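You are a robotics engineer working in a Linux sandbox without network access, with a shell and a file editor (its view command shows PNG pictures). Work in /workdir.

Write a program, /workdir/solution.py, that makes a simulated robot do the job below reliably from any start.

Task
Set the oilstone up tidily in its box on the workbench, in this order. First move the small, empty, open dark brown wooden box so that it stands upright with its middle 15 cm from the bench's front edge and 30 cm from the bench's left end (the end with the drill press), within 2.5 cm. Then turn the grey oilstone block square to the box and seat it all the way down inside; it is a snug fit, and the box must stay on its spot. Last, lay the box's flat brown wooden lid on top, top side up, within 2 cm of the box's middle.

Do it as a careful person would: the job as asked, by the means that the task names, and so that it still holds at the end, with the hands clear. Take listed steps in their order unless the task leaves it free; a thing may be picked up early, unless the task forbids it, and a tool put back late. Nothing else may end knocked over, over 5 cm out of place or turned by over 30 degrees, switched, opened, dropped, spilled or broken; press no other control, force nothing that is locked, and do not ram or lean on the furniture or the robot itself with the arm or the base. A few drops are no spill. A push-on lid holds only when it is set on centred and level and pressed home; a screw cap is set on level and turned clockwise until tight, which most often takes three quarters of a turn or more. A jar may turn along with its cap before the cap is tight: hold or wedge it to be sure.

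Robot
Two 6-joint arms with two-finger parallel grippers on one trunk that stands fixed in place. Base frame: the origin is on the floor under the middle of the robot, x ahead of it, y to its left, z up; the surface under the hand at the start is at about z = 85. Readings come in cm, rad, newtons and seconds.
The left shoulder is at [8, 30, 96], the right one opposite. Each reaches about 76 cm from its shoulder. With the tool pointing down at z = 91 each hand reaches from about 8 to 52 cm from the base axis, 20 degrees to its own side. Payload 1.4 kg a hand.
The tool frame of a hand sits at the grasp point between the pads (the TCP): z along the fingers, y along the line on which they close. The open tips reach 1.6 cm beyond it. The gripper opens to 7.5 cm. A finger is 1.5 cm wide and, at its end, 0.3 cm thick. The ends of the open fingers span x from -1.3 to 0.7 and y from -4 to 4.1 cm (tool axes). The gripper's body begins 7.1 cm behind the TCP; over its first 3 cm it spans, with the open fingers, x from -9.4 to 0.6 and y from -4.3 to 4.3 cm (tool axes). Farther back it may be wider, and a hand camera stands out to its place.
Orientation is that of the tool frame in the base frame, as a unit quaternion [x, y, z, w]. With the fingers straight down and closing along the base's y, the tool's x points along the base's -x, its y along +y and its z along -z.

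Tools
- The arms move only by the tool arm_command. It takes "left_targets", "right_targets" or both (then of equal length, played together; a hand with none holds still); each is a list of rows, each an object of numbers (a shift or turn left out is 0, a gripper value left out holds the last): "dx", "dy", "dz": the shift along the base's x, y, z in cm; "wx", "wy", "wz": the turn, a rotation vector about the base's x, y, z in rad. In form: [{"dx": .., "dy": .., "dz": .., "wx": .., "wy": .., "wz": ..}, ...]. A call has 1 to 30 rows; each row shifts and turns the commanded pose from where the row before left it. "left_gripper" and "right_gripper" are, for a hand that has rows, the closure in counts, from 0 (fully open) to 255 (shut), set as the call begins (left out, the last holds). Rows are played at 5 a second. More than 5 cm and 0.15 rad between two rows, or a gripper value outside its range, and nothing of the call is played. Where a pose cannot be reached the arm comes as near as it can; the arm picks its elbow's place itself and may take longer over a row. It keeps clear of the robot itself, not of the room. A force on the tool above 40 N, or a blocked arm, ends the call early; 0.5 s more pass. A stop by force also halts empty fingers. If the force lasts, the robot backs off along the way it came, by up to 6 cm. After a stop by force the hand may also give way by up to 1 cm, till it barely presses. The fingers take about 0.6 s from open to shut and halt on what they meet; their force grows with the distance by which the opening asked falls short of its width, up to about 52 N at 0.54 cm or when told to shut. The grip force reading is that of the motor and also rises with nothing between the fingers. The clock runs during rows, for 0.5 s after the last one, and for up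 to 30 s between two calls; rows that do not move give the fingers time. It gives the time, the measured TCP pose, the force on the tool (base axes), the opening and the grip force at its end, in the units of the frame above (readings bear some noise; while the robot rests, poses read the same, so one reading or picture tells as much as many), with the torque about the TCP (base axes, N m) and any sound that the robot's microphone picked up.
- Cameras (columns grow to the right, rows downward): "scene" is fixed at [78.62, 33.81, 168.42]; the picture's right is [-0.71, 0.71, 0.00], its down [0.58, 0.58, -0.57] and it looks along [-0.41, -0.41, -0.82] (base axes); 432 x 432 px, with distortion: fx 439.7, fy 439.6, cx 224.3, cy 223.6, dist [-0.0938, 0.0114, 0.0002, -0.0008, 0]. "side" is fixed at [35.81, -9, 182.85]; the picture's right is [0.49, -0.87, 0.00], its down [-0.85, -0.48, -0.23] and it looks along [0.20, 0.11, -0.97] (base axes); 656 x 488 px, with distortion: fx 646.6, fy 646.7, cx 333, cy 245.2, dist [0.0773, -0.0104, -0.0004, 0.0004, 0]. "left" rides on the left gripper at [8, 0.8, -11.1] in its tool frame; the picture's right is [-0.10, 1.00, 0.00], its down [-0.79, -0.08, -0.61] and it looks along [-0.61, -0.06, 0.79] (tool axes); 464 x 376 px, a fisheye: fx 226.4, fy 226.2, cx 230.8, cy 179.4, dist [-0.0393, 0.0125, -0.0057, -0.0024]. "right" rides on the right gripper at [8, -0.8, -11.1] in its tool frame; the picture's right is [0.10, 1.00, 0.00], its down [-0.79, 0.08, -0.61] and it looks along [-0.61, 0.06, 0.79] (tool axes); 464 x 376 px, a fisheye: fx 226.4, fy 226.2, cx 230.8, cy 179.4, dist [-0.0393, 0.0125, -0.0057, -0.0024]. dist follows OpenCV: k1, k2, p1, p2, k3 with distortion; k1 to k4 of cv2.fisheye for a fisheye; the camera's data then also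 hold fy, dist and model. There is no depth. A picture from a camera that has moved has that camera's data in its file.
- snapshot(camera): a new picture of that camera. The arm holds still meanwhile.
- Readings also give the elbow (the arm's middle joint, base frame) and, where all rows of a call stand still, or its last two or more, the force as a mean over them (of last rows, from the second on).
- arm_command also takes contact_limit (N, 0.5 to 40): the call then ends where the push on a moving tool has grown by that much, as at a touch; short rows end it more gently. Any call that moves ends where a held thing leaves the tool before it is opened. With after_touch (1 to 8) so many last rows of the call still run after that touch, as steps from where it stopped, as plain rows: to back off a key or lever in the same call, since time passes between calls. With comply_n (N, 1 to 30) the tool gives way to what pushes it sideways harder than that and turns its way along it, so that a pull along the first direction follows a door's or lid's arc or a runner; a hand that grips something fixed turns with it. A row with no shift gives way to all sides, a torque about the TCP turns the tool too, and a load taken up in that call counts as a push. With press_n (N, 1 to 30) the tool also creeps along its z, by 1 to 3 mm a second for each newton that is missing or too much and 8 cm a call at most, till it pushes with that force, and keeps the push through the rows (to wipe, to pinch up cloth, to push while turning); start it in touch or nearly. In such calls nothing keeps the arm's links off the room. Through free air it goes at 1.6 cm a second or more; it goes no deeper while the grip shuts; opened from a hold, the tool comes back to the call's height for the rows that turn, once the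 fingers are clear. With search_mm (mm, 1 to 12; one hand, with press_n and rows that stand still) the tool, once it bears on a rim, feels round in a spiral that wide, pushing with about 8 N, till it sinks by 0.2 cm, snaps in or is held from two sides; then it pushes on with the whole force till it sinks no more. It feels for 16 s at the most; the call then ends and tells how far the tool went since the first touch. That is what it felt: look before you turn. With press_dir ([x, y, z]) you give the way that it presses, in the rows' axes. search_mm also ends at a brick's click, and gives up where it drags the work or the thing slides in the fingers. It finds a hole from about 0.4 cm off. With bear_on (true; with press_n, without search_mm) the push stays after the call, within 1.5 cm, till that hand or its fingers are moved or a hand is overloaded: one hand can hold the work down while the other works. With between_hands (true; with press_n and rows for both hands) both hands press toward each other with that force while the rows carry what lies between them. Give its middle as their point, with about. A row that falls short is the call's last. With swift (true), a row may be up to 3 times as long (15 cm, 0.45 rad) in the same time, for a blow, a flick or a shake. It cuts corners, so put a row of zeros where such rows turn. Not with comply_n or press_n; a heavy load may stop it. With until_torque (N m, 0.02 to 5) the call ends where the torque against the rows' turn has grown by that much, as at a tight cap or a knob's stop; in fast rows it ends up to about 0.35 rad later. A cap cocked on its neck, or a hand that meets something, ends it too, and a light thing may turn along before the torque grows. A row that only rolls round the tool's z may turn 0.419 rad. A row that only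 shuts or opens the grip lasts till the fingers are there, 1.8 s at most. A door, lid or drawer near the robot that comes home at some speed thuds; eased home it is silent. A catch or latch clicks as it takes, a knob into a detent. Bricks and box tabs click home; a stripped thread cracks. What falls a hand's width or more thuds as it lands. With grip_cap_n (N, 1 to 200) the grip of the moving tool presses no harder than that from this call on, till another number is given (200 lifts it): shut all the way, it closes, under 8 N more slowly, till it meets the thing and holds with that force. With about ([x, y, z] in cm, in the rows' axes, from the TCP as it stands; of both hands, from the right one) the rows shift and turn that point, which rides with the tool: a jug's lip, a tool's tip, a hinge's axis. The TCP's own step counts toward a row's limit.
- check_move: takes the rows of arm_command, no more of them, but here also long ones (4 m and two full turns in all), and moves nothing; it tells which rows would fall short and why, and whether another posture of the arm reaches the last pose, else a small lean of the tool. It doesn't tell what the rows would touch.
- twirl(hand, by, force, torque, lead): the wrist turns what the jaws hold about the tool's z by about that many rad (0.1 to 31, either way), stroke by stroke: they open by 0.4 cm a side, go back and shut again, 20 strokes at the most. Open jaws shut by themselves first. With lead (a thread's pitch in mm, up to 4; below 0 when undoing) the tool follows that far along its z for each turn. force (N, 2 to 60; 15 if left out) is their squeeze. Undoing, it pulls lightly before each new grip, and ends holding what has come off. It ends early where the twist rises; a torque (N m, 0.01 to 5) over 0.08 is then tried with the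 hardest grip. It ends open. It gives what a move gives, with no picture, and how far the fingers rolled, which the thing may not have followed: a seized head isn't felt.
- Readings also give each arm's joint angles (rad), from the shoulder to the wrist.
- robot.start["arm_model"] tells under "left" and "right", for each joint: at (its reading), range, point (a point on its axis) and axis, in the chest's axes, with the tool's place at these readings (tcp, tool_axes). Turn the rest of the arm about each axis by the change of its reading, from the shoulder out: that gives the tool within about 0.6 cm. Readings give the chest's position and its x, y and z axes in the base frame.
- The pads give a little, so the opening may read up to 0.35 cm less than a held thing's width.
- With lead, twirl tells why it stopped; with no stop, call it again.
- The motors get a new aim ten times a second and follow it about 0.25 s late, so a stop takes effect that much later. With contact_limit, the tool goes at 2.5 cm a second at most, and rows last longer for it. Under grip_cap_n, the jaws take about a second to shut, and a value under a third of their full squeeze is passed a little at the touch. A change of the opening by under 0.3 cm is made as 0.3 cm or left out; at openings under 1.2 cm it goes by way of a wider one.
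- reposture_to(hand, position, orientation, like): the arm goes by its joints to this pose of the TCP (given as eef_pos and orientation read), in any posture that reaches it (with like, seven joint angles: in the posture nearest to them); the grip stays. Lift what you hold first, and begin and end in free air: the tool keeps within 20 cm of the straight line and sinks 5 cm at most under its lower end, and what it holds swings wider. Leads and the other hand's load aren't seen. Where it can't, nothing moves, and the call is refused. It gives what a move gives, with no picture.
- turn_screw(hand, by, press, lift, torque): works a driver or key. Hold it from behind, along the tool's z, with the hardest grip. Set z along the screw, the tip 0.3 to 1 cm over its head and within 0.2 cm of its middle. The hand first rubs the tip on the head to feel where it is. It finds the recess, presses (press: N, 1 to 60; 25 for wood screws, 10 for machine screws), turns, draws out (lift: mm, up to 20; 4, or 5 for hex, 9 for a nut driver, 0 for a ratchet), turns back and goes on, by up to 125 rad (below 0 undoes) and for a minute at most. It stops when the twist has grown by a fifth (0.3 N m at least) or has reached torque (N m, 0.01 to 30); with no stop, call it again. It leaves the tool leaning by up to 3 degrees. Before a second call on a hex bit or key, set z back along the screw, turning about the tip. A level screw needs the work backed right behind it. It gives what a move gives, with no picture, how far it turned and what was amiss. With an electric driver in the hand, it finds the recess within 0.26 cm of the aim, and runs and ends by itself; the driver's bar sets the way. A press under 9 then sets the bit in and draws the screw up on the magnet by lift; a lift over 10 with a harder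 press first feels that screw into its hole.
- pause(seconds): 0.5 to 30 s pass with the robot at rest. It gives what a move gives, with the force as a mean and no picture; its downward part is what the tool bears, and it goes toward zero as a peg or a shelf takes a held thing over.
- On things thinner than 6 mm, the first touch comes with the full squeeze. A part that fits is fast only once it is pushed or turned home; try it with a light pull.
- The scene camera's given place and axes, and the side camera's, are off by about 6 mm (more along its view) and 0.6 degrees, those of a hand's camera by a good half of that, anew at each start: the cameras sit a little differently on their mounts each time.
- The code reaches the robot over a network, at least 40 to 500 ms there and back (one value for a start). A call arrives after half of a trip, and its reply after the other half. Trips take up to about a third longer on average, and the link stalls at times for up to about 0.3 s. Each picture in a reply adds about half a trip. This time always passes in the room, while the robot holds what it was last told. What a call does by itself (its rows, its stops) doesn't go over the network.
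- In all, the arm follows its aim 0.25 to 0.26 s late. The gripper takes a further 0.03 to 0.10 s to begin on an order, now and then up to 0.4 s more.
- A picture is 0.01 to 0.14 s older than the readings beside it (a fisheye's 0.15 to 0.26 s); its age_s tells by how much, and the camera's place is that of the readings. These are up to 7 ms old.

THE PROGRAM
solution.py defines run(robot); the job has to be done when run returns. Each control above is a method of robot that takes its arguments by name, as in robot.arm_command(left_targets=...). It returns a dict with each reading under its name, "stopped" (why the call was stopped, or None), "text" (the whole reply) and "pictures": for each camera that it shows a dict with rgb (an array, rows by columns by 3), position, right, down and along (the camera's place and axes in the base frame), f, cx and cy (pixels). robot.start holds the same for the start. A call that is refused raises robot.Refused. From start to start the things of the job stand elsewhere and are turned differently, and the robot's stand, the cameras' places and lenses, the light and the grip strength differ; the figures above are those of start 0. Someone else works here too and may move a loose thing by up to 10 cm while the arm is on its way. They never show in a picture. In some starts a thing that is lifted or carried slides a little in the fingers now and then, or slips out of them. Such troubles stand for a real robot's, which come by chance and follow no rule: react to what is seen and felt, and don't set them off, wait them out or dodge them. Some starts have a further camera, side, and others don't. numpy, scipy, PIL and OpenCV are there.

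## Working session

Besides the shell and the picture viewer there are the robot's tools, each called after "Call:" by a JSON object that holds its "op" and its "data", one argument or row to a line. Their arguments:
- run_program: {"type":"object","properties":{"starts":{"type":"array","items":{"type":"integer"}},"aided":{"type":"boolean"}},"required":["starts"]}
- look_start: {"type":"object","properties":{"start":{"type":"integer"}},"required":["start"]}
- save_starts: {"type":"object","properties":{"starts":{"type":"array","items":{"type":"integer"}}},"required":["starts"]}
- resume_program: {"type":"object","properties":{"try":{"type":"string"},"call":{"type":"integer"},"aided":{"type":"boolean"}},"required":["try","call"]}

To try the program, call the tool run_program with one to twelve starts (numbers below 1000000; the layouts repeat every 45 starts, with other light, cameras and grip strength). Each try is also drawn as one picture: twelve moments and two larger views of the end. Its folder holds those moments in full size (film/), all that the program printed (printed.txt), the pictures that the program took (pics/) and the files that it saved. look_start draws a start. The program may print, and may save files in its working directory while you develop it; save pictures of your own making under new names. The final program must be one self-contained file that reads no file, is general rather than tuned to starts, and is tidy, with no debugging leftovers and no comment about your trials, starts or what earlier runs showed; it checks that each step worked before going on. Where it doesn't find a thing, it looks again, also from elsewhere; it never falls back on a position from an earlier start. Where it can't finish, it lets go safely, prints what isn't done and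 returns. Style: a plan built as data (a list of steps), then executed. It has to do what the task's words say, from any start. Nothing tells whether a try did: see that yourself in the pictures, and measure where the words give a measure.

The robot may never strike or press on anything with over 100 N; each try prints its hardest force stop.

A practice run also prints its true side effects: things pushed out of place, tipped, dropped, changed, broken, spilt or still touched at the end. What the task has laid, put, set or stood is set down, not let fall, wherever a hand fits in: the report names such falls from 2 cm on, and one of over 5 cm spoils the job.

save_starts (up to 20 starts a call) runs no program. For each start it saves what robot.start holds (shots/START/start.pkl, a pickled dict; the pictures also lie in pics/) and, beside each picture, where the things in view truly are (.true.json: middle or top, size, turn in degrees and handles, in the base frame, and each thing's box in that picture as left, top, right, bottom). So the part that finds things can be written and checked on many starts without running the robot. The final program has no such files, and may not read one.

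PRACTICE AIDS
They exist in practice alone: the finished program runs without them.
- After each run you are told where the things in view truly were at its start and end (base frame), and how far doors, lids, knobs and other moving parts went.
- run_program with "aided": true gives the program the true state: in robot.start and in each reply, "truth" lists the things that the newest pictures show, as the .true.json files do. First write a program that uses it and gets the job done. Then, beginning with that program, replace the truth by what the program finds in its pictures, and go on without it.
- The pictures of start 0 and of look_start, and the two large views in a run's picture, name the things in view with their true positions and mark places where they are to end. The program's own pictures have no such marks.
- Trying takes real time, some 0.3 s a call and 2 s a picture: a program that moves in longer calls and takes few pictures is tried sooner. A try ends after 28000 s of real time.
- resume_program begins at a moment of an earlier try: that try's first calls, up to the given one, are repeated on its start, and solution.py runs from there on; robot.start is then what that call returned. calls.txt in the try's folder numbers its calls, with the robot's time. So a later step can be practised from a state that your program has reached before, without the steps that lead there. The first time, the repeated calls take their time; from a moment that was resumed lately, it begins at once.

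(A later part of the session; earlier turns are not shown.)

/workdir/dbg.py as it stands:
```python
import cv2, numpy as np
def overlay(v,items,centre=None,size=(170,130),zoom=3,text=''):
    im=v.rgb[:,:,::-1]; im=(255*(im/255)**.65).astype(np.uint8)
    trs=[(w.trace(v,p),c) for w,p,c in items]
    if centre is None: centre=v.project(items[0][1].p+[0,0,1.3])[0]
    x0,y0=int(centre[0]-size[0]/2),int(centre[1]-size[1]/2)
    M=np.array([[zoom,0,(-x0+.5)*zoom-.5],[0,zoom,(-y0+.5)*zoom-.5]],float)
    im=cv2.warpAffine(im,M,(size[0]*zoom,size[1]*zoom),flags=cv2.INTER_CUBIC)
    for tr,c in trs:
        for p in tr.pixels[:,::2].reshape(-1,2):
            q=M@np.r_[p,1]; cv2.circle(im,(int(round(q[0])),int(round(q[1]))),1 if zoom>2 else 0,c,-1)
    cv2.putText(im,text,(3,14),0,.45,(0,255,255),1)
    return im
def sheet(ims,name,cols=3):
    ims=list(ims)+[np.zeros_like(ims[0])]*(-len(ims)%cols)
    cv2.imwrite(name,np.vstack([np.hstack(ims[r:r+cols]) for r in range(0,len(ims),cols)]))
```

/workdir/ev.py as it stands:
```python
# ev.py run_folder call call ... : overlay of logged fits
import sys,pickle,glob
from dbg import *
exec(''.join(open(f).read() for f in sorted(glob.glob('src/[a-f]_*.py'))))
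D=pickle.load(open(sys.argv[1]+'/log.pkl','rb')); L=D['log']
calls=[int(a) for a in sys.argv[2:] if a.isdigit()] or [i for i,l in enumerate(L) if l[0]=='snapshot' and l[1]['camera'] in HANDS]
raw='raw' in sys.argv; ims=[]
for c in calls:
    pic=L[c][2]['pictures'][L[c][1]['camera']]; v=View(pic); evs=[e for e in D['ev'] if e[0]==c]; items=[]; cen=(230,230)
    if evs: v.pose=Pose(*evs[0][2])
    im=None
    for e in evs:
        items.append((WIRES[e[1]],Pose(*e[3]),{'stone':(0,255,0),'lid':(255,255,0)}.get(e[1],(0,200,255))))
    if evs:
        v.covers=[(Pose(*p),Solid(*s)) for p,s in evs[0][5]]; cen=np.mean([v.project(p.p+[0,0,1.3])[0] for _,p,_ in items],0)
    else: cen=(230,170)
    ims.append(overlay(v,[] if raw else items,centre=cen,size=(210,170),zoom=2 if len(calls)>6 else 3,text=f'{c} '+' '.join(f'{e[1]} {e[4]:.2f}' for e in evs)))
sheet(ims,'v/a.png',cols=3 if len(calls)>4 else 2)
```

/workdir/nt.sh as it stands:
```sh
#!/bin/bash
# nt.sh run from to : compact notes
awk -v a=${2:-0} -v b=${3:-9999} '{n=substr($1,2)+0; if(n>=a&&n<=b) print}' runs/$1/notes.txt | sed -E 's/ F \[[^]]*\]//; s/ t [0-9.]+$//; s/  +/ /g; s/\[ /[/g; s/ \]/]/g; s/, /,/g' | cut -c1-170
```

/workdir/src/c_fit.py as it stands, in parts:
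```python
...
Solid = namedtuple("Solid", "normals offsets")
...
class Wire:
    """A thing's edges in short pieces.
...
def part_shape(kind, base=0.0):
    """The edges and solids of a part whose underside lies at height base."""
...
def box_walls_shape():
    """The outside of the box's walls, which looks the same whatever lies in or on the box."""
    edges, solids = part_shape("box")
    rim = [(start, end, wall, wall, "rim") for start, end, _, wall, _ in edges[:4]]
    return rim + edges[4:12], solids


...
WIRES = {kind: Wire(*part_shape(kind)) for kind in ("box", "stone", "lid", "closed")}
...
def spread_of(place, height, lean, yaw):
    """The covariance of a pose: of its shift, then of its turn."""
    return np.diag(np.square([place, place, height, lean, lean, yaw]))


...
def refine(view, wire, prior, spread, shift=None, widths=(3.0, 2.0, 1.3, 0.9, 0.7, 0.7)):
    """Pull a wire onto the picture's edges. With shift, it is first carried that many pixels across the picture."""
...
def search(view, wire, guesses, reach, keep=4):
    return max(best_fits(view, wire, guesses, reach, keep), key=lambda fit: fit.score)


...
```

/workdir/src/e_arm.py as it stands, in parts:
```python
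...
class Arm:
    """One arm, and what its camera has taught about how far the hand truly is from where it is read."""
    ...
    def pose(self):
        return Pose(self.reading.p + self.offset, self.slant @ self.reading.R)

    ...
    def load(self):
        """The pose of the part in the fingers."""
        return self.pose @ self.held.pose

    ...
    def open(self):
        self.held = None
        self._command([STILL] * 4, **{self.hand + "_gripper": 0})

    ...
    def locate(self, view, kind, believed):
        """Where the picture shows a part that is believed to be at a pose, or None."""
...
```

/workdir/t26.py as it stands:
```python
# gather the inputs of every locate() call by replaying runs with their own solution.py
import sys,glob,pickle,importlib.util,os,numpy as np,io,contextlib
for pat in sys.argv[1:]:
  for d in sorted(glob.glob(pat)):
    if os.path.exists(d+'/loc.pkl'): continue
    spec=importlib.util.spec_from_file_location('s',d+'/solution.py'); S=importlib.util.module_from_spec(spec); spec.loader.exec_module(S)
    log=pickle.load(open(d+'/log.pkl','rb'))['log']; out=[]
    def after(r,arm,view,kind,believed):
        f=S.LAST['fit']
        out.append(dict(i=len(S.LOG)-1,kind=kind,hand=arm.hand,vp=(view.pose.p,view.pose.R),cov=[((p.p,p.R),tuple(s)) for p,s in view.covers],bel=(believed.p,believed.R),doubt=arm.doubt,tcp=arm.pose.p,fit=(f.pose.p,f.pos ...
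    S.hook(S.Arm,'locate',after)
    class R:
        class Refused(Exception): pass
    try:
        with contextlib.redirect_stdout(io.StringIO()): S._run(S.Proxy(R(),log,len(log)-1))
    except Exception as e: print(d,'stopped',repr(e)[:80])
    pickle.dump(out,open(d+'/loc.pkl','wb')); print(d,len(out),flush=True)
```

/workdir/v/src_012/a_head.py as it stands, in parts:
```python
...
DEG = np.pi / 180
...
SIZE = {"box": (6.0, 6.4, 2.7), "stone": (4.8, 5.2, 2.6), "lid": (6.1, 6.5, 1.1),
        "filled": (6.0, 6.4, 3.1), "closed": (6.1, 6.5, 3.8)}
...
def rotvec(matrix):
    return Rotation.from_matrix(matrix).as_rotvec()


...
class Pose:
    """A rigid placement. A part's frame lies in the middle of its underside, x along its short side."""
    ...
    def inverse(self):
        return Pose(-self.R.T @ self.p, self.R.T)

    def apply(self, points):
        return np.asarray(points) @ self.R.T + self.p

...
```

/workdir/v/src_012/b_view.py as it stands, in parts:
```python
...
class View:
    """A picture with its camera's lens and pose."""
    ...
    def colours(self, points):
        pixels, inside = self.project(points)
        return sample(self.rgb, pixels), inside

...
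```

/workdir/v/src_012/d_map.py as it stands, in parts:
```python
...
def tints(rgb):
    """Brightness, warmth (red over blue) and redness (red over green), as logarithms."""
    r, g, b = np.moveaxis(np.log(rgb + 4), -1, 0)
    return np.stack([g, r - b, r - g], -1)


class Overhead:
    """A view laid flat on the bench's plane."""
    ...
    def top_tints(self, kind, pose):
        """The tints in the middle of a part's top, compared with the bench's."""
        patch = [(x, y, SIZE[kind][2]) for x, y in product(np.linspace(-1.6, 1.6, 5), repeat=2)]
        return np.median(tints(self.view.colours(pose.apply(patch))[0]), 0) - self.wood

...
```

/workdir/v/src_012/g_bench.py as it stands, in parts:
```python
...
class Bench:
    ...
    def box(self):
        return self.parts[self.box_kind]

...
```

View /workdir/v/a.png

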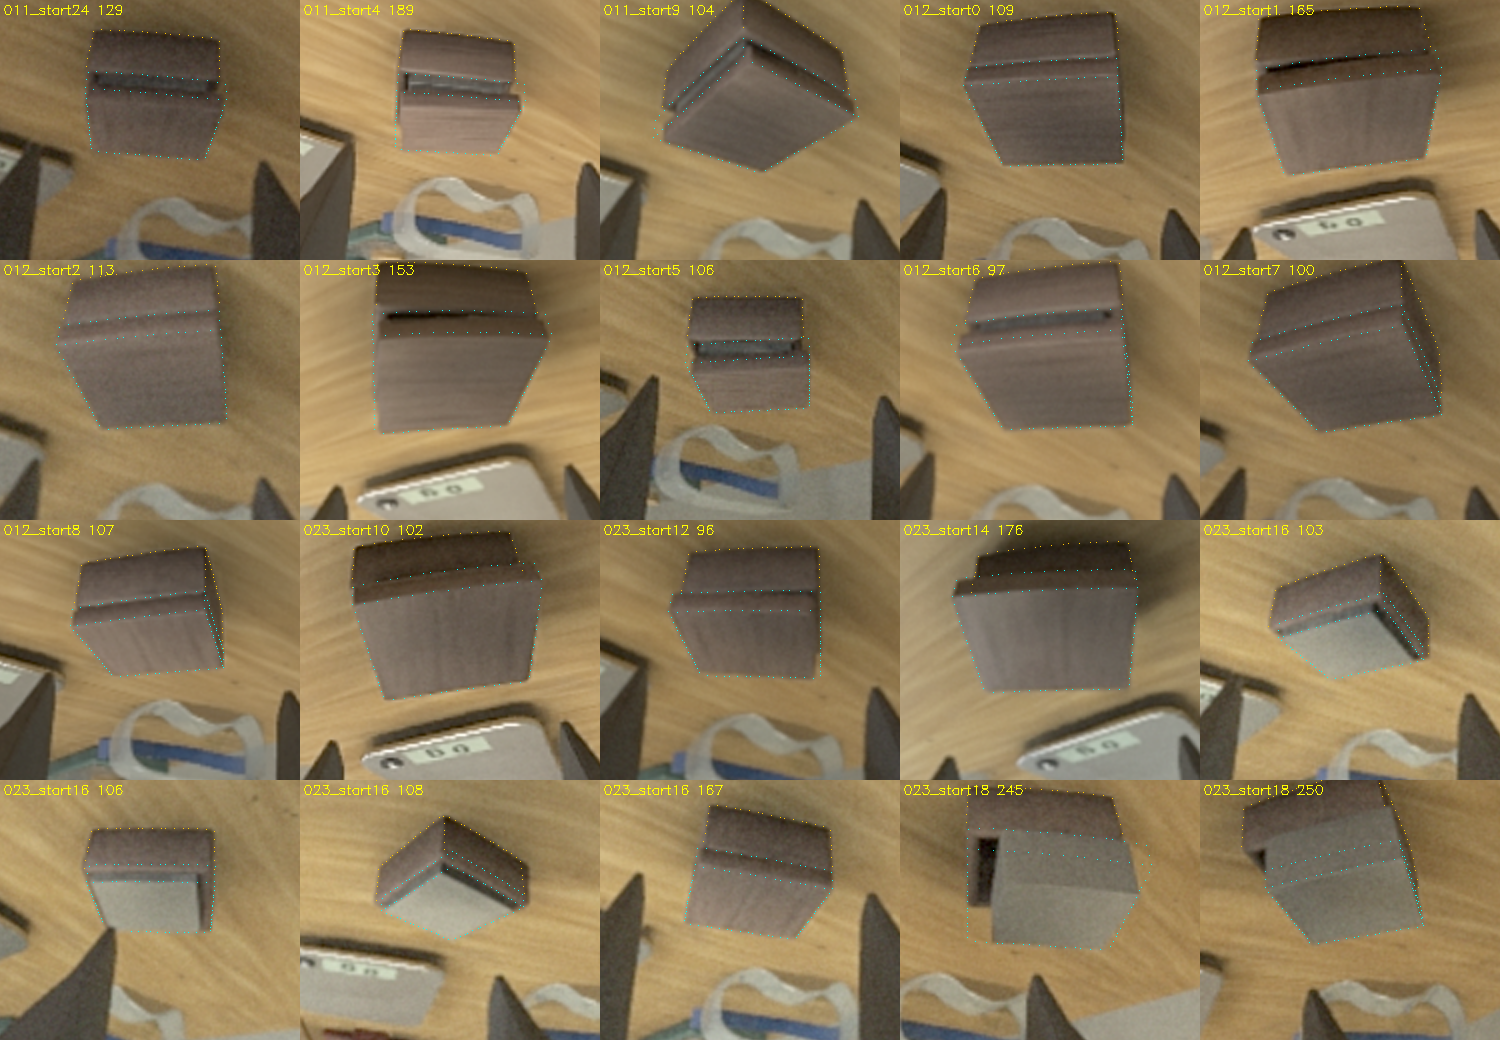

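```bash
cd /workdir && OMP_NUM_THREADS=1 python3 t26.py 'runs/023*' && cat > t35.py <<'EOF'
# variants of the walls wire on logged sightings
import pickle,glob,re,sys
exec(''.join(open(f).read() for f in sorted(glob.glob('src/[a-h]_*.py'))))
np.set_printoptions(precision=1,suppress=True,linewidth=200)
e_,s_=part_shape('box'); w_,_=box_walls_shape()
V={'walls':WIRES['walls'],'foot':Wire(e_[4:12],s_),'both':Wire(w_+[e for e in e_ if e[4]=='inner'],s_)}
for d in sorted(sum([glob.glob(p) for p in sys.argv[1:]],[])):
    L=pickle.load(open(d+'/log.pkl','rb'))['log']; n=0
    for o in pickle.load(open(d+'/loc.pkl','rb')):
        if o['kind']!='walls' or n>=6: continue
        n+=1; i=o['i']; v=View(L[i][2]['pictures'][L[i][1]['camera']]); v.pose=Pose(*o['vp']); v.covers=[(Pose(*p),Solid(*s)) for p,s in o['cov']]
        a=Arm.__new__(Arm); a.doubt=o['doubt']; a.reading=Pose(o['tcp']); a.offset=np.zeros(3); a.slant=np.eye(3); b=Pose(*o['bel']); out=f'{d[5:]} {i} doubt {a.doubt:.1f}'
        for k,w in V.items():
            WIRES['walls']=w; p=a.locate(v,'walls',b)
            out+=f' | {k} '+('None' if p is None else f'{p.p-b.p} {rotvec(p.R@b.R.T)/DEG} {refine(v,w,p,spread_of(.01,.01,.001,.001),widths=(.7,)).score:.2f}')
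        print(out,flush=True)
EOF
OMP_NUM_THREADS=1 python3 t35.py 'runs/012*' 'runs/023*' | cut -c1-220
```

```text
runs/023_start10 18
runs/023_start12 17
runs/023_start13 77
runs/023_start14 32
runs/023_start16 32
runs/023_start18 46
012_start3 54 doubt 1.9 | walls [0.2 0.2 0. ] [ 0.1 -0.3  1.3] 0.79 | foot [0.2 0.2 0. ] [-0.3 -1.2  1.6] 0.79 | both [0.1 0.2 0.2] [-1.1 -1.7  0.9] 0.70
012_start3 56 doubt 0.8 | walls [0.1 0.3 0. ] [ 1.  -0.5  1.8] 0.81 | foot [0.1 0.2 0. ] [ 0.3 -0.3  1.8] 0.83 | both [-0.   0.2  0.2] [ 0.9 -2.2  1.8] 0.69
012_start3 59 doubt 1.4 | walls [-0.1 -0.4 -0.3] [1.4 0.3 2.6] 0.65 | foot [-0.2 -0.4 -0.2] [0.6 1.8 1.9] 0.67 | both [-0.4 -0.2  0.3] [-0.4 -0.7  2.1] 0.58
023_start13 67 doubt 1.0 | walls [-0.2  0.3 -0.4] [2.8 6.1 0.3] 0.77 | foot [ 0.   0.2 -0.3] [-0.6  0.1 -1. ] 0.78 | both [ 0.   0.2 -0.3] [-0.9 -0.2 -1. ] 0.56
023_start13 69 doubt 0.8 | walls [-0.2 -0.2  0.1] [ 0.2  0.3 -0.5] 0.70 | foot [-0.1 -0.2  0.1] [-1.8 -2.  -1.2] 0.79 | both [-0.3 -0.1  0.2] [ 0.6 -0.2 -0.4] 0.58
023_start13 71 doubt 1.3 | walls [ 0.3 -0.  -0.2] [ 0.4  1.3 -1.1] 0.60 | foot [ 0.5 -0.1 -0.2] [-0.7 -1.7 -1.1] 0.67 | both [ 0.6 -0.1 -0.1] [-2.8 -4.8 -1.2] 0.55
023_start13 75 doubt 1.3 | walls [-0.2  0.1 -0.1] [-0.8  0.  -0.7] 0.78 | foot [-0.1  0.1 -0.1] [-1.4 -1.  -0.8] 0.75 | both [-0.2  0.4  0.1] [ 1.1 -1.3  1.8] 0.53
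023_start13 77 doubt 0.8 | walls [-0.  -0.2  0.2] [ 0.7 -0.4 -0.7] 0.72 | foot [ 0.1 -0.2  0.2] [-0.9 -1.6 -1.3] 0.78 | both [-0.  -0.2  0.2] [ 1.1 -0.4 -0.7] 0.62
023_start13 79 doubt 1.4 | walls [ 0.1  0.1 -0. ] [-0.2  0.2 -1.4] 0.60 | foot [ 0.2  0.  -0. ] [-1.3 -2.2 -1.4] 0.65 | both [0.3 0.  0. ] [-3.1 -5.7 -1.7] 0.53
023_start14 56 doubt 1.6 | walls [-3.3 -1.1 -3.3] [4.5 4.2 4.2] 0.73 | foot [-3.1 -1.3 -3.4] [0.  1.2 2.9] 0.69 | both [ 1.5 -1.  -0.2] [-5.1 -3.7  2.7] 0.48
023_start14 58 doubt 2.0 | walls [-2.4  0.2 -3.5] [-0.7  4.2  2.8] 0.73 | foot [-2.2  0.1 -3.6] [-1.7 -0.3  2.8] 0.78 | both [ 1.9 -0.9 -0.2] [-4.2 -5.9  4.7] 0.52
023_start14 61 doubt 2.0 | walls [-4.6 -2.2 -3.4] [4.8 3.8 3.4] 0.56 | foot [-4.4 -2.8 -0.8] [-0.3  0.6  2.6] 0.56 | both [ 1.  -0.2  0.2] [ 0.6 -0.   5.2] 0.51
023_start16 103 doubt 2.0 | walls [0.6 0.2 0.5] [-0.9 -0.4 17.7] 0.69 | foot [0.7 0.3 0.5] [ 2.1 -1.8 18.3] 0.83 | both [ 0.  -0.3  1.3] [-0.5 -3.1 16.2] 0.57
023_start16 106 doubt 0.9 | walls [0.3 0.  0.2] [-1.3 -2.  15.2] 0.75 | foot [0.3 0.  0.2] [-0.6 -2.1 15.3] 0.74 | both [ 0.5 -0.   0.1] [-2.5 -3.  12.5] 0.55
023_start16 108 doubt 1.4 | walls [-0.8  0.1 -0.4] [ 2.   2.  16.8] 0.70 | foot [-0.8  0.2 -0.5] [ 4.3  1.7 17.4] 0.84 | both [-1.4 -0.2  0.3] [-0.3 -0.3 14.9] 0.62
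023_start18 245 doubt 2.0 | walls [-2.8  3.9  0.1] [ 1.4 -1.2 -6.2] 0.75 | foot [-2.8  3.9  0.1] [ 1. -1. -6.] 0.76 | both [-2.8  3.9  0.2] [ 1.3 -1.7 -6.4] 0.57
023_start18 248 doubt 2.0 | walls [-3.   4.3 -0.1] [ 0.4  0.1 -6. ] 0.69 | foot [-3.1  4.2 -0.1] [-0.5  0.4 -5.9] 0.80 | both [-3.   4.3 -0.1] [ 0.5  0.6 -5.9] 0.59
023_start18 250 doubt 2.0 | walls [-2.8  4.1 -0. ] [ 1.5 -0.6 -5.5] 0.73 | foot [-2.8  4.1 -0.1] [ 0.6  0.8 -5.3] 0.80 | both [-2.8  4.1  0. ] [ 1.4 -1.  -5.8] 0.55
```

```bash
cd /workdir && ./nt.sh 023_start14 48 100 | grep -v -e ' cmd ' -e miss | cut -c1-200; echo; ./nt.sh 023_start16 52 125 | grep -v -e ' cmd ' -e miss | cut -c1-200
```

```text
[49] FAULT drop stone [1.49 1.4 5.98] y0.0 l9.5
[50] SETBACK the stone has left the fingers
[56] snap left box:[57.2,1.8,86.3],-36,t0 stone:[50.9,3.1,86.3],-38,t0 lid:[43.3,-11.9,85.5],-33,t0
[56] SEATED stone False whole 0.52 part 0.49 [-0.01 0.25 0.5] y4.8 l3.9 tint [-1.57 -0.26 -0.03]
[56] SIGHT left walls sc 0.73 d [-3.26 -1.12 -3.28] rot [4.5 4.2 4.2] off [0.2 1.06 -0.83] slant [2.5 0.8 0.]
[58] snap left box:[57.2,1.8,86.3],-36,t0 stone:[50.9,3.1,86.3],-38,t0 lid:[43.3,-11.9,85.5],-33,t0
[58] SEATED stone False whole 0.55 part 0.58 [0.06 -0.15 0.51] y0.4 l1.0 tint [-1.51 -0.33 -0.03]
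[58] SIGHT left walls sc 0.73 d [-2.37 0.15 -3.51] rot [-0.7 4.2 2.8] off [0.2 1.06 -0.83] slant [2.5 0.8 0.]
[61] snap left box:[57.2,1.8,86.3],-36,t0 stone:[50.9,3.1,86.3],-38,t0 lid:[43.3,-11.9,85.5],-33,t0
[61] SEATED stone False whole 0.50 part 0.56 [0.1 0.14 0.54] y-0.9 l2.0 tint [-1.66 -0.12 0.]
[61] SIGHT left walls sc 0.56 d [-4.59 -2.24 -3.41] rot [4.8 3.8 3.4] off [0.2 1.06 -0.83] slant [2.5 0.8 0.]
[64] snap scene box:[57.2,1.8,86.3],-36,t0 stone:[50.9,3.1,86.3],-38,t0 lid:[43.3,-11.9,85.5],-33,t0
[64] REPORT scene front None corner None stone [51. 3.3] 143 0.75; lid [50.8 3.3] -128 0.48; filled [51.6 3.2] 142 0.46; box [57.2 2.] 144 0.78; lid [56.9 1.9] 55 0.62; l
[64] SURVEY spot [55.62 2.99] box: [57.25 1.99 85.] y144.0 l0.0 stone: [51.04 3.31 85.] y142.7 l0.0 lid: [43.49 -11.57 85.] y147.1 l0.0
[64] PICK stone left cost 0.1 tilt 25 twist 7 slack 5.0 -> twist 2 slack 13.1 [47.02 14.92 85.] y157.5 l0.0
[66] snap left box:[57.2,1.8,86.3],-36,t0 stone:[50.9,3.1,86.3],-38,t0 lid:[43.3,-11.9,85.5],-33,t0
[66] SIGHT left stone sc 0.79 d [-0.09 -1.56 0.6] rot [-3.5 -0.9 1.4] off [0.27 0.89 -0.3] slant [3.5 0.9 0.]
[68] snap left box:[57.2,1.8,86.3],-36,t0 stone:[50.9,3.1,86.3],-38,t0 lid:[43.3,-11.9,85.5],-33,t0
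[68] SIGHT left stone sc 0.81 d [-0.21 -0.1 0.08] rot [-0.1 0.3 0.1] off [0.43 0.97 -0.4] slant [3.6 0.6 0.]
[70] snap left box:[57.2,1.8,86.3],-36,t0 stone:[50.9,3.1,86.3],-38,t0 lid:[43.3,-11.9,85.5],-33,t0
[70] SIGHT left stone sc 0.79 d [0.01 0.05 0.05] rot [0.1 -0. 0.2] off [0.43 0.94 -0.45] slant [3.5 0.6 0.]
[77] snap left box:[57.2,1.8,86.3],-36,t0 stone:[50.4,3.6,88.6],-38,t0 lid:[43.3,-11.9,85.5],-33,t0
[77] LOAD stone sc 0.61 d [0.05 0.01 -0.16] rot [0. 0.3 -0.1] at [50.52 3.79 87.4] y144.4 l0.3
[80] snap left box:[57.2,1.8,86.3],-36,t0 stone:[45.8,14.7,88.9],-25,t0 lid:[43.3,-11.9,85.5],-33,t0
[80] LOAD stone sc 0.68 d [0. 0. 0.] rot [0. 0. 0.] at [46.23 15.25 87.52] y157.7 l0.4
[82] LOWER gap 0.82
[86] LOWERED [0.23 -0.12 -0.91] load [46.72 14.91 84.91] y157.6 l0.3
[92] snap scene box:[57.2,1.8,86.3],-36,t0 stone:[46.2,14.6,86.3],-25,t0 lid:[43.3,-11.9,85.5],-33,t0
[92] REPORT scene front None corner None stone [46.4 14.7] 156 0.85; lid [46. 15.3] 67 0.56; box [57.3 2.] 144 0.74; lid [56.9 1.9] 55 0.59; lid [43.5 -11.6] 147 0.76;
[92] SURVEY spot [55.62 2.99] box: [57.27 1.99 85.] y143.8 l0.0 stone: [46.41 14.72 85.] y155.8 l0.0 lid: [43.49 -11.57 85.] y147.2 l0.0
[92] PICK box left cost 1.2 tilt 35 twist 8 slack 3.7 -> twist 1 slack 5.6 [55.62 2.99 85.] y150.0 l0.0
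[94] snap left box:[57.2,1.8,86.3],-36,t0 stone:[46.2,14.6,86.3],-25,t0 lid:[43.3,-11.9,85.5],-33,t0
[94] SIGHT left box sc 0.59 d [0.13 -1.64 0.54] rot [-1.8 -1.4 4.7] off [0.14 1.31 -0.33] slant [1.8 1.5 0.]
[96] snap left box:[57.2,1.8,86.3],-36,t0 stone:[46.2,14.6,86.3],-25,t0 lid:[43.3,-11.9,85.5],-33,t0
[96] SIGHT left box sc 0.67 d [-0.13 0.12 0.24] rot [-1.7 0.6 -1.3] off [0.2 1. -0.56] slant [3.4 0.8 0.]
[98] snap left box:[57.2,1.8,86.3],-36,t0 stone:[46.2,14.6,86.3],-25,t0 lid:[43.3,-11.9,85.5],-33,t0
[98] SIGHT left box sc 0.67 d [-0.01 0.25 -0.] rot [-0. 0.4 -0.2] off [0.17 0.74 -0.56] slant [3.5 0.4 0.]

[53] snap left box:[59.8,2.6,86.3],-132,t0 stone:[59.0,2.6,89.9],48,t11 lid:[56.3,-24.8,85.5],145,t0
[53] LOAD stone sc 0.60 d [0. 0. 0.] rot [0. 0. 0.] at [58.61 2.28 88.68] y48.6 l11.4
[53] SIGHT left box sc 0.57 d [0.02 0. -0.] rot [-0.5 0.2 -0.] off [-0.54 -0.26 0.06] slant [1.9 -0.8 0.]
[57] FAULT drop stone [0.58 -0.29 1.53] y-0.1 l0.4
[58] SETBACK the stone has left the fingers
[64] snap left box:[60.5,3.2,86.3],-133,t0 stone:[60.5,3.2,86.8],47,t0 lid:[56.3,-24.8,85.5],145,t0
[64] SEATED stone True whole 0.73 part 0.63 [0.01 0.02 0.53] y0.7 l0.5 tint [-0.14 -0.58 -0.2]
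[66] snap scene box:[60.5,3.2,86.3],-133,t0 stone:[60.5,3.2,86.8],47,t0 lid:[56.3,-24.8,85.5],145,t0
[66] REPORT scene front None corner None filled [59.6 2.9] 48 0.76; lid [58.2 4.4] 137 0.50; lid [55.5 -25.5] 146 0.73;
[67] snap side box:[60.5,3.2,86.3],-133,t0 stone:[60.5,3.2,86.8],47,t0 lid:[56.3,-24.8,85.5],145,t0
[67] REPORT side front None corner None filled [61.2 2.9] 47 0.86; lid [61.4 2.9] 137 0.65; lid [56.9 -25.3] 145 0.68; lid [76.5 0.2] 1 0.47;
[67] SURVEY spot [59.59 3.1] lid: [56.17 -25.42 85.] y146.1 l0.0 filled: [60.36 2.88 85.] y47.1 l0.0
[67] PICK lid right cost 4.7 tilt 45 twist 40 slack 12.4 -> twist 16 slack 2.1 [60.36 2.88 87.7] y-132.9 l0.0
[69] snap right box:[60.5,3.2,86.3],-133,t0 stone:[60.5,3.2,86.8],47,t0 lid:[56.3,-24.8,85.5],145,t0
[69] SIGHT right lid sc 0.76 d [0.6 1.48 1.64] rot [-0.4 -3.5 1.9] off [-0.1 -1.53 -1.37] slant [0.4 3.5 0.]
[71] snap right box:[60.5,3.2,86.3],-133,t0 stone:[60.5,3.2,86.8],47,t0 lid:[56.3,-24.8,85.5],145,t0
[71] SIGHT right lid sc 0.81 d [0.09 -0.03 0.14] rot [-0.3 -0.7 -0.2] off [-0.12 -1.53 -1.47] slant [0.7 4.3 0.]
[73] snap right box:[60.5,3.2,86.3],-133,t0 stone:[60.5,3.2,86.8],47,t0 lid:[56.3,-24.8,85.5],145,t0
[73] SIGHT right lid sc 0.82 d [-0.09 -0.35 -0.02] rot [0. 0.2 -0.3] off [-0.05 -1.18 -1.46] slant [0.7 4. 0.]
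[77] snap right box:[60.5,3.2,86.3],-133,t0 stone:[60.5,3.2,86.8],47,t0 lid:[55.9,-24.8,87.6],145,t1
[77] LOAD lid sc 0.77 d [-0.07 0.06 0.05] rot [-0.2 0.2 -0.1] at [55.73 -25.24 87.17] y147.7 l0.5
[84] snap right box:[60.5,3.2,86.3],-133,t0 stone:[60.5,3.2,86.8],47,t0 lid:[54.3,5.9,88.6],-136,t3
[84] LOAD lid sc 0.65 d [0. 0. 0.] rot [0. 0. 0.] at [54.08 6.75 88.84] y-132.9 l0.8
[84] SIGHT right filled sc 0.66 d [0.12 1.68 1.] rot [4.5 -3.1 4.4] off [-0.05 -1.18 -1.46] slant [0.7 4. 0.]
[84] SETBACK the filled is not where it was
[91] snap right box:[60.8,1.9,86.3],-118,t0 stone:[60.8,1.8,86.8],62,t0 lid:[55.1,-24.2,88.6],145,t1
[91] LOAD lid sc 0.74 d [0. 0. 0.] rot [0. 0. 0.] at [54.97 -24.9 88.08] y147.8 l0.7
[92] LOWER gap 1.06
[96] LOWERED [0.26 0.02 -1.01] load [56.28 -25.21 85.05] y147.6 l0.7
[103] snap right box:[60.8,1.9,86.3],-118,t0 stone:[60.8,1.8,86.8],62,t0 lid:[56.5,-24.5,85.5],146,t0
[103] SEATED lid False whole 0.63 part 0.67 [-0.29 0.17 2.53] y-1.7 l1.0 tint [-0.1 -0.63 -0.21]
[103] SIGHT right walls sc 0.69 d [0.64 0.18 0.54] rot [-0.9 -0.4 17.7] off [-0.61 -1.5 -2.] slant [1.5 4.5 0.]
[106] snap right box:[60.8,1.9,86.3],-118,t0 stone:[60.8,1.8,86.8],62,t0 lid:[56.5,-24.5,85.5],146,t0
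[106] SEATED lid False whole 0.52 part 0.63 [1.01 -0.16 3.21] y5.6 l1.3 tint [-0.02 -0.61 -0.21]
[106] SIGHT right walls sc 0.75 d [0.28 0.01 0.17] rot [-1.3 -2. 15.2] off [-0.53 -1.69 -2.01] slant [2.6 6.7 0.]
[108] snap right box:[60.8,1.9,86.3],-118,t0 stone:[60.8,1.8,86.8],62,t0 lid:[56.5,-24.5,85.5],146,t0
[108] SEATED lid False whole 0.59 part 0.67 [-0.31 0.18 2.49] y-0.8 l0.8 tint [0.12 -0.6 -0.21]
[108] SIGHT right walls sc 0.70 d [-0.81 0.12 -0.44] rot [2. 2. 16.8] off [-0.16 -1.47 -1.74] slant [0.9 4.4 -0.]
[108] NEAR lid None cpu 10.9
[110] snap scene box:[60.8,1.9,86.3],-118,t0 stone:[60.8,1.8,86.8],62,t0 lid:[56.5,-24.5,85.5],146,t0
[110] REPORT scene front None corner None filled [59.8 1.7] 62 0.64; lid [58.9 3.3] 152 0.56; closed [59.8 1.8] -117 0.59; lid [55.7 -25.2] 147 0.73; closed [56.9 -26.2] 
[111] snap side box:[60.8,1.9,86.3],-118,t0 stone:[60.8,1.8,86.8],62,t0 lid:[56.5,-24.5,85.5],146,t0
[111] REPORT side front None corner None filled [61.4 1.6] 62 0.61; lid [61.4 1.7] 63 0.60; closed [61.3 1.7] 62 0.64; lid [57.1 -25.] 145 0.68; closed [56.5 -24.2] 146 0
[111] SURVEY spot [59.59 3.1] lid: [56.36 -25.11 85.] y146.6 l0.0 filled: [60.64 1.62 85.] y62.2 l0.0
[111] PICK filled left cost 2.9 tilt 50 twist 0 slack 7.1 -> twist 44 slack 3.9 [59.59 3.1 85.] y20.0 l0.0
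[113] snap left box:[60.8,1.9,86.3],-118,t0 stone:[60.8,1.8,86.8],62,t0 lid:[56.5,-24.5,85.5],146,t0
[113] SIGHT left filled sc 0.77 d [0.51 -0.25 -0.11] rot [-1.6 -0.5 -0.2] off [-0.41 -0.05 0.22] slant [1.6 0.5 0.]
[115] snap left box:[60.8,1.9,86.3],-118,t0 stone:[60.8,1.8,86.8],62,t0 lid:[56.5,-24.5,85.5],146,t0
[115] SIGHT left filled sc 0.62 d [0.14 0.13 0.04] rot [0. 0.8 0.6] off [-0.64 -0.18 0.14] slant [1.6 -0.3 0.]
[117] snap left box:[60.8,1.9,86.3],-118,t0 stone:[60.8,1.8,86.8],62,t0 lid:[56.5,-24.5,85.5],146,t0
[117] SIGHT left filled sc 0.58 d [-0.02 0.08 0.06] rot [0.3 0.6 -0.1] off [-0.67 -0.24 0.06] slant [1.3 -0.9 0.]
[122] snap left box:[60.0,2.6,88.3],-118,t2 stone:[60.1,2.5,88.8],62,t2 lid:[56.5,-24.5,85.5],146,t0
[122] LOAD filled sc 0.62 d [-0. 0. -0.15] rot [-0.2 0.3 0.2] at [59.72 2.16 87.19] y62.9 l1.5
[124] snap left box:[60.4,4.2,90.8],-160,t4 stone:[60.4,4.2,91.2],20,t4 lid:[56.5,-24.5,85.5],146,t0
[124] LOAD filled sc 0.73 d [0. 0. 0.] rot [0. 0. 0.] at [59.89 3.86 89.54] y20.7 l3.0
[125] LOWER gap 0.85
```

```bash
cd /workdir && OMP_NUM_THREADS=1 python3 ev.py runs/023_start14 56 58 61
```

```text
(no output)
```

View /workdir/v/a.png

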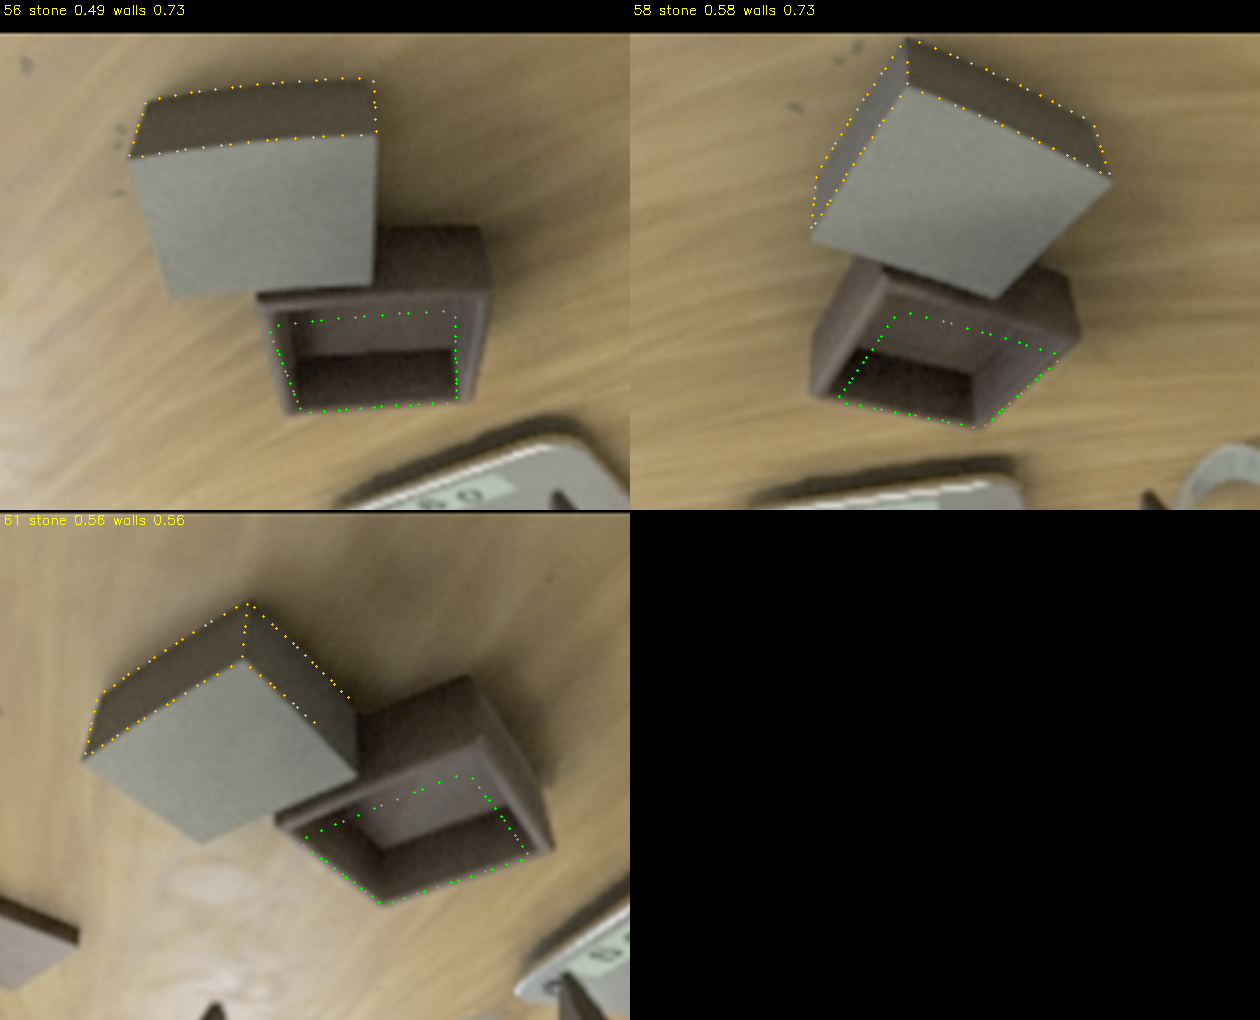

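```bash
cd /workdir && cat > t36.py <<'EOF'
import pickle,glob,re,sys,numpy as np
np.set_printoptions(precision=2,suppress=True,linewidth=200)
num=lambda s:np.array([float(x) for x in s.replace(',',' ').split()])
offs=[]
for d in sorted(sum([glob.glob(p) for p in sys.argv[1:]],[])):
    L=pickle.load(open(d+'/log.pkl','rb'))['log']; goal=None
    for n,k,r in L:
        for t in r.get('truth') or []:
            if t['name']=='workbench left end' and 'top' in t: goal=np.array(t['top'][:2])+(2,-8)
    out=[];box=None;mo=0
    for line in open(d+'/notes.txt'):
        m=re.search(r'snap \w+ box:\[([^]]*)\]',line)
        if m: box=num(m[1])[:2]
        m=re.search(r'SURVEY spot \[([^]]*)\].*?(box|filled|closed): \[([^]]*)\]',line)
        if m and goal is not None and box is not None and np.linalg.norm(box-goal)<3:
            meas=num(m[3])[:2]-num(m[1]); out.append(f'{m[2][0]} true {np.linalg.norm(box-goal):.1f} meas {np.linalg.norm(meas):.1f} e {np.linalg.norm(meas-box+goal):.1f}')
        m=re.match(r'\[(\d+)\] SIGHT (\w+) (\w+) .* off \[(.*)\] slant',line)
        if m: offs.append(num(m[4])); mo=max(mo,np.linalg.norm(offs[-1]))
    print(d[5:],'side' if 'side' in L[0][2]['pictures'] else 'NO  ',f'maxoff {mo:.1f}',' | '.join(out[:5]))
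o=np.array(offs); print(o.mean(0),o.std(0),o.min(0),o.max(0))
EOF
OMP_NUM_THREADS=1 python3 t36.py 'runs/011*' 'runs/012*' 'runs/023*' | cut -c1-200
```

```text
011_start11 side maxoff 1.8 b true 0.4 meas 0.1 e 0.2 | f true 0.6 meas 0.4 e 0.2 | c true 0.6 meas 0.5 e 0.1
011_start15 side maxoff 1.3 b true 0.8 meas 0.6 e 0.3 | f true 0.9 meas 0.8 e 0.3 | c true 0.9 meas 0.9 e 0.4
011_start17 side maxoff 1.4 b true 0.8 meas 0.9 e 0.3 | f true 1.1 meas 1.1 e 0.2 | c true 1.2 meas 1.0 e 0.3
011_start24 side maxoff 1.2 b true 0.4 meas 0.3 e 0.4 | b true 0.4 meas 0.3 e 0.4 | f true 1.0 meas 0.7 e 0.4 | c true 1.0 meas 1.1 e 0.7
011_start4 side maxoff 1.7 b true 0.3 meas 0.2 e 0.2 | b true 0.3 meas 0.2 e 0.2 | b true 0.3 meas 0.2 e 0.2 | b true 0.2 meas 0.1 e 0.1 | f true 0.5 meas 0.5 e 0.1
011_start9 side maxoff 1.6 b true 0.2 meas 0.5 e 0.3 | f true 0.4 meas 0.1 e 0.4 | c true 0.4 meas 0.2 e 0.6
012_start0 side maxoff 1.3 b true 0.1 meas 0.1 e 0.2 | f true 0.8 meas 0.8 e 0.1 | f true 0.8 meas 0.8 e 0.1 | c true 0.8 meas 0.8 e 0.1
012_start1 side maxoff 1.0 b true 1.0 meas 0.6 e 0.4 | f true 0.7 meas 0.4 e 0.5 | f true 0.7 meas 0.4 e 0.5 | c true 0.7 meas 0.5 e 0.7
012_start2 side maxoff 1.5 b true 1.0 meas 0.9 e 0.2 | b true 1.0 meas 0.9 e 0.2 | f true 0.6 meas 0.5 e 0.1 | c true 0.6 meas 0.6 e 0.1
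012_start3 side maxoff 1.2 b true 0.4 meas 0.1 e 0.4 | b true 0.4 meas 0.1 e 0.4 | f true 0.7 meas 0.5 e 0.4 | f true 0.7 meas 0.5 e 0.4 | c true 0.7 meas 0.6 e 0.4
012_start5 side maxoff 0.5 b true 0.6 meas 0.7 e 0.2 | f true 0.7 meas 0.6 e 0.2 | c true 0.7 meas 1.0 e 0.4
012_start6 side maxoff 1.6 b true 0.2 meas 0.3 e 0.2 | f true 0.2 meas 0.3 e 0.2 | c true 0.2 meas 0.4 e 0.3
012_start7 side maxoff 0.8 b true 0.4 meas 0.5 e 0.3 | f true 0.7 meas 0.4 e 0.4 | c true 0.6 meas 0.3 e 0.3
012_start8 side maxoff 2.3 b true 1.3 meas 0.9 e 0.4 | f true 0.7 meas 0.6 e 0.3 | c true 0.9 meas 0.9 e 0.4
023_start10 side maxoff 1.5 b true 0.9 meas 0.5 e 0.4 | f true 0.8 meas 0.4 e 0.4 | c true 0.8 meas 0.3 e 1.1
023_start12 side maxoff 1.1 b true 0.5 meas 0.6 e 0.1 | f true 1.5 meas 1.6 e 0.2 | c true 1.4 meas 1.6 e 0.4
023_start13 side maxoff 2.6 b true 0.4 meas 0.3 e 0.3
023_start14 NO   maxoff 1.7 b true 0.8 meas 0.3 e 0.6 | b true 2.5 meas 1.9 e 0.6 | b true 2.5 meas 1.9 e 0.6 | b true 0.7 meas 0.2 e 0.6 | f true 1.2 meas 0.8 e 0.6
023_start16 side maxoff 3.0 b true 0.4 meas 0.7 e 0.4 | f true 0.5 meas 0.8 e 0.5 | f true 1.4 meas 1.8 e 0.5 | f true 1.1 meas 0.9 e 0.4 | c true 1.1 meas 0.9 e 0.3
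023_start18 side maxoff 4.3 b true 0.9 meas 0.7 e 0.3 | f true 0.9 meas 2.5 e 1.6 | f true 0.9 meas 2.5 e 1.6 | f true 0.9 meas 2.5 e 1.6 | f true 0.9 meas 2.5 e 1.7
[-0.31  0.17 -0.25] [0.54 0.88 0.66] [-2.82 -3.26 -2.35] [0.86 2.47 1.52]
```

```bash
cd /workdir && cat > t37.py <<'EOF'
# colour of the facing wall and of the top in the seat checks
import pickle,glob,re,sys
exec(''.join(open(f).read() for f in sorted(glob.glob('src/[a-h]_*.py'))))
np.set_printoptions(precision=2,suppress=True,linewidth=200)
for d in sorted(sum([glob.glob(p) for p in sys.argv[1:]],[])):
    D=pickle.load(open(d+'/log.pkl','rb')); L=D['log']; n=0
    for line in open(d+'/notes.txt'):
        m=re.match(r'\[(\d+)\] SEATED stone (\w+) whole (\S+) part (\S+)',line)
        if not m or n>3: continue
        n+=1
        i=int(m[1]); T={t['name']:t for t in L[i][2].get('truth') or [] if 'centre' in t}
        e=[e for e in D['ev'] if e[0]==i and e[1]=='stone'][0]
        v=View(L[i][2]['pictures'][L[i][1]['camera']]); v.pose=Pose(*e[2]); cov=[(Pose(*p),Solid(*s)) for p,s in e[5]]; v.covers=cov[:3]; box=cov[3][0]
        eye=box.inverse().apply(v.pose.p)[:2]; ax=int(np.argmax(np.abs(eye))); pts=[]
        for a,z in product(np.linspace(-2,2,5),(.8,1.4,2)):
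            p=np.array([a,a,z]); p[ax]=np.sign(eye[ax])*SIZE['box'][ax]/2; pts.append(p)
        o=Overhead(v); wall=np.median(tints(v.colours(box.apply(pts))[0]),0)-o.wood; top=o.top_tints('filled',box)
        print(d[5:],i,m[2],m[3],m[4],'z',T.get('oilstone',{}).get('centre',[0]*3)[2],'wall',wall,'top',top,'diff',wall-top)
EOF
OMP_NUM_THREADS=1 python3 t37.py 'runs/011*' 'runs/012*' 'runs/023*' | cut -c1-200
```

```text
011_start11 71 True 0.67 0.82 z 86.8 wall [-1.08 -0.17  0.  ] top [-0.23 -0.57 -0.22] diff [-0.85  0.4   0.22]
011_start15 67 True 0.79 0.78 z 86.8 wall [-1.48 -0.03  0.09] top [-0.08 -0.6  -0.21] diff [-1.4   0.57  0.29]
011_start17 69 True 0.71 0.79 z 86.8 wall [-1.37 -0.09  0.06] top [-0.16 -0.6  -0.22] diff [-1.21  0.51  0.28]
011_start24 94 True 0.74 0.76 z 86.8 wall [-0.83 -0.4  -0.03] top [ 0.01 -0.64 -0.22] diff [-0.84  0.24  0.19]
011_start4 57 False 0.64 0.37 z 86.3 wall [-1.3  -0.18  0.03] top [-1.45 -0.29 -0.03] diff [0.15 0.11 0.06]
011_start4 59 False 0.66 0.33 z 86.3 wall [-0.93 -0.33 -0.01] top [-1.21 -0.36 -0.04] diff [0.28 0.03 0.03]
011_start4 62 False 0.70 0.46 z 86.3 wall [-1.53 -0.02  0.07] top [-1.71 -0.13  0.04] diff [0.19 0.11 0.03]
011_start4 111 False 0.67 0.29 z 86.3 wall [-1.38 -0.09  0.04] top [-1.41 -0.28 -0.02] diff [0.03 0.19 0.06]
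011_start9 74 True 0.64 0.85 z 86.8 wall [-1.3   0.02  0.06] top [-0.28 -0.6  -0.21] diff [-1.02  0.62  0.28]
012_start0 69 True 0.80 0.72 z 86.8 wall [-1.37 -0.    0.06] top [-0.19 -0.59 -0.21] diff [-1.18  0.59  0.27]
012_start1 106 True 0.74 0.79 z 86.8 wall [-1.39 -0.07  0.07] top [-0.15 -0.62 -0.22] diff [-1.24  0.55  0.29]
012_start2 81 True 0.71 0.67 z 86.8 wall [-0.6  -0.41 -0.04] top [-0.15 -0.66 -0.24] diff [-0.44  0.26  0.2 ]
012_start3 54 False 0.69 0.68 z 86.3 wall [-1.46 -0.07  0.05] top [-1.39 -0.28 -0.02] diff [-0.07  0.21  0.07]
012_start3 56 False 0.77 0.59 z 86.3 wall [-1.37 -0.14  0.02] top [-1.1  -0.4  -0.07] diff [-0.26  0.25  0.09]
012_start3 59 False 0.60 0.55 z 86.3 wall [-1.56  0.05  0.07] top [-1.73 -0.14  0.02] diff [0.17 0.19 0.06]
012_start3 95 True 0.75 0.78 z 86.8 wall [-1.35 -0.06  0.04] top [-0.17 -0.61 -0.21] diff [-1.18  0.54  0.26]
012_start5 69 True 0.82 0.63 z 86.8 wall [-1.4  -0.04  0.06] top [-0.15 -0.63 -0.23] diff [-1.25  0.59  0.29]
012_start6 66 True 0.73 0.76 z 86.8 wall [-1.4   0.    0.09] top [-0.18 -0.59 -0.21] diff [-1.22  0.6   0.3 ]
012_start7 66 True 0.80 0.79 z 86.8 wall [-1.41 -0.01  0.1 ] top [-0.23 -0.6  -0.22] diff [-1.18  0.59  0.32]
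012_start8 72 True 0.78 0.73 z 86.8 wall [-1.56 -0.05  0.06] top [-0.12 -0.59 -0.22] diff [-1.44  0.54  0.27]
023_start10 72 True 0.82 0.78 z 86.8 wall [-1.39 -0.05  0.04] top [-0.24 -0.6  -0.22] diff [-1.15  0.55  0.25]
023_start12 62 True 0.76 0.77 z 86.8 wall [-1.51 -0.03  0.07] top [-0.16 -0.61 -0.21] diff [-1.35  0.58  0.28]
023_start13 67 False 0.54 0.24 z 88.9 wall [-1.41  0.01  0.07] top [-0.79 -0.39 -0.13] diff [-0.62  0.4   0.2 ]
023_start13 69 False 0.57 0.31 z 88.9 wall [-1.37 -0.09  0.05] top [-0.71 -0.46 -0.16] diff [-0.66  0.36  0.21]
023_start13 75 False 0.50 0.31 z 88.9 wall [-1.4  -0.05  0.07] top [-0.74 -0.42 -0.14] diff [-0.65  0.37  0.22]
023_start13 77 False 0.55 0.32 z 88.9 wall [-1.38 -0.1   0.05] top [-0.61 -0.48 -0.16] diff [-0.77  0.38  0.21]
023_start14 56 False 0.52 0.49 z 86.3 wall [-1.58 -0.16 -0.05] top [-1.48 -0.26 -0.03] diff [-0.1   0.1  -0.02]
023_start14 58 False 0.55 0.58 z 86.3 wall [-0.34 -0.63 -0.22] top [-1.43 -0.34 -0.06] diff [ 1.09 -0.29 -0.17]
023_start14 61 False 0.50 0.56 z 86.3 wall [-1.81 -0.1   0.02] top [-1.55 -0.13  0.  ] diff [-0.26  0.02  0.01]
023_start14 150 True 0.68 0.72 z 86.8 wall [-1.36 -0.05  0.06] top [-0.19 -0.57 -0.21] diff [-1.16  0.52  0.27]
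023_start16 64 True 0.73 0.63 z 86.8 wall [-1.47 -0.09  0.06] top [-0.14 -0.58 -0.2 ] diff [-1.32  0.48  0.26]
023_start18 63 True 0.47 0.65 z 89.0 wall [-0.8  -0.26 -0.08] top [-0.24 -0.6  -0.21] diff [-0.55  0.34  0.14]
```

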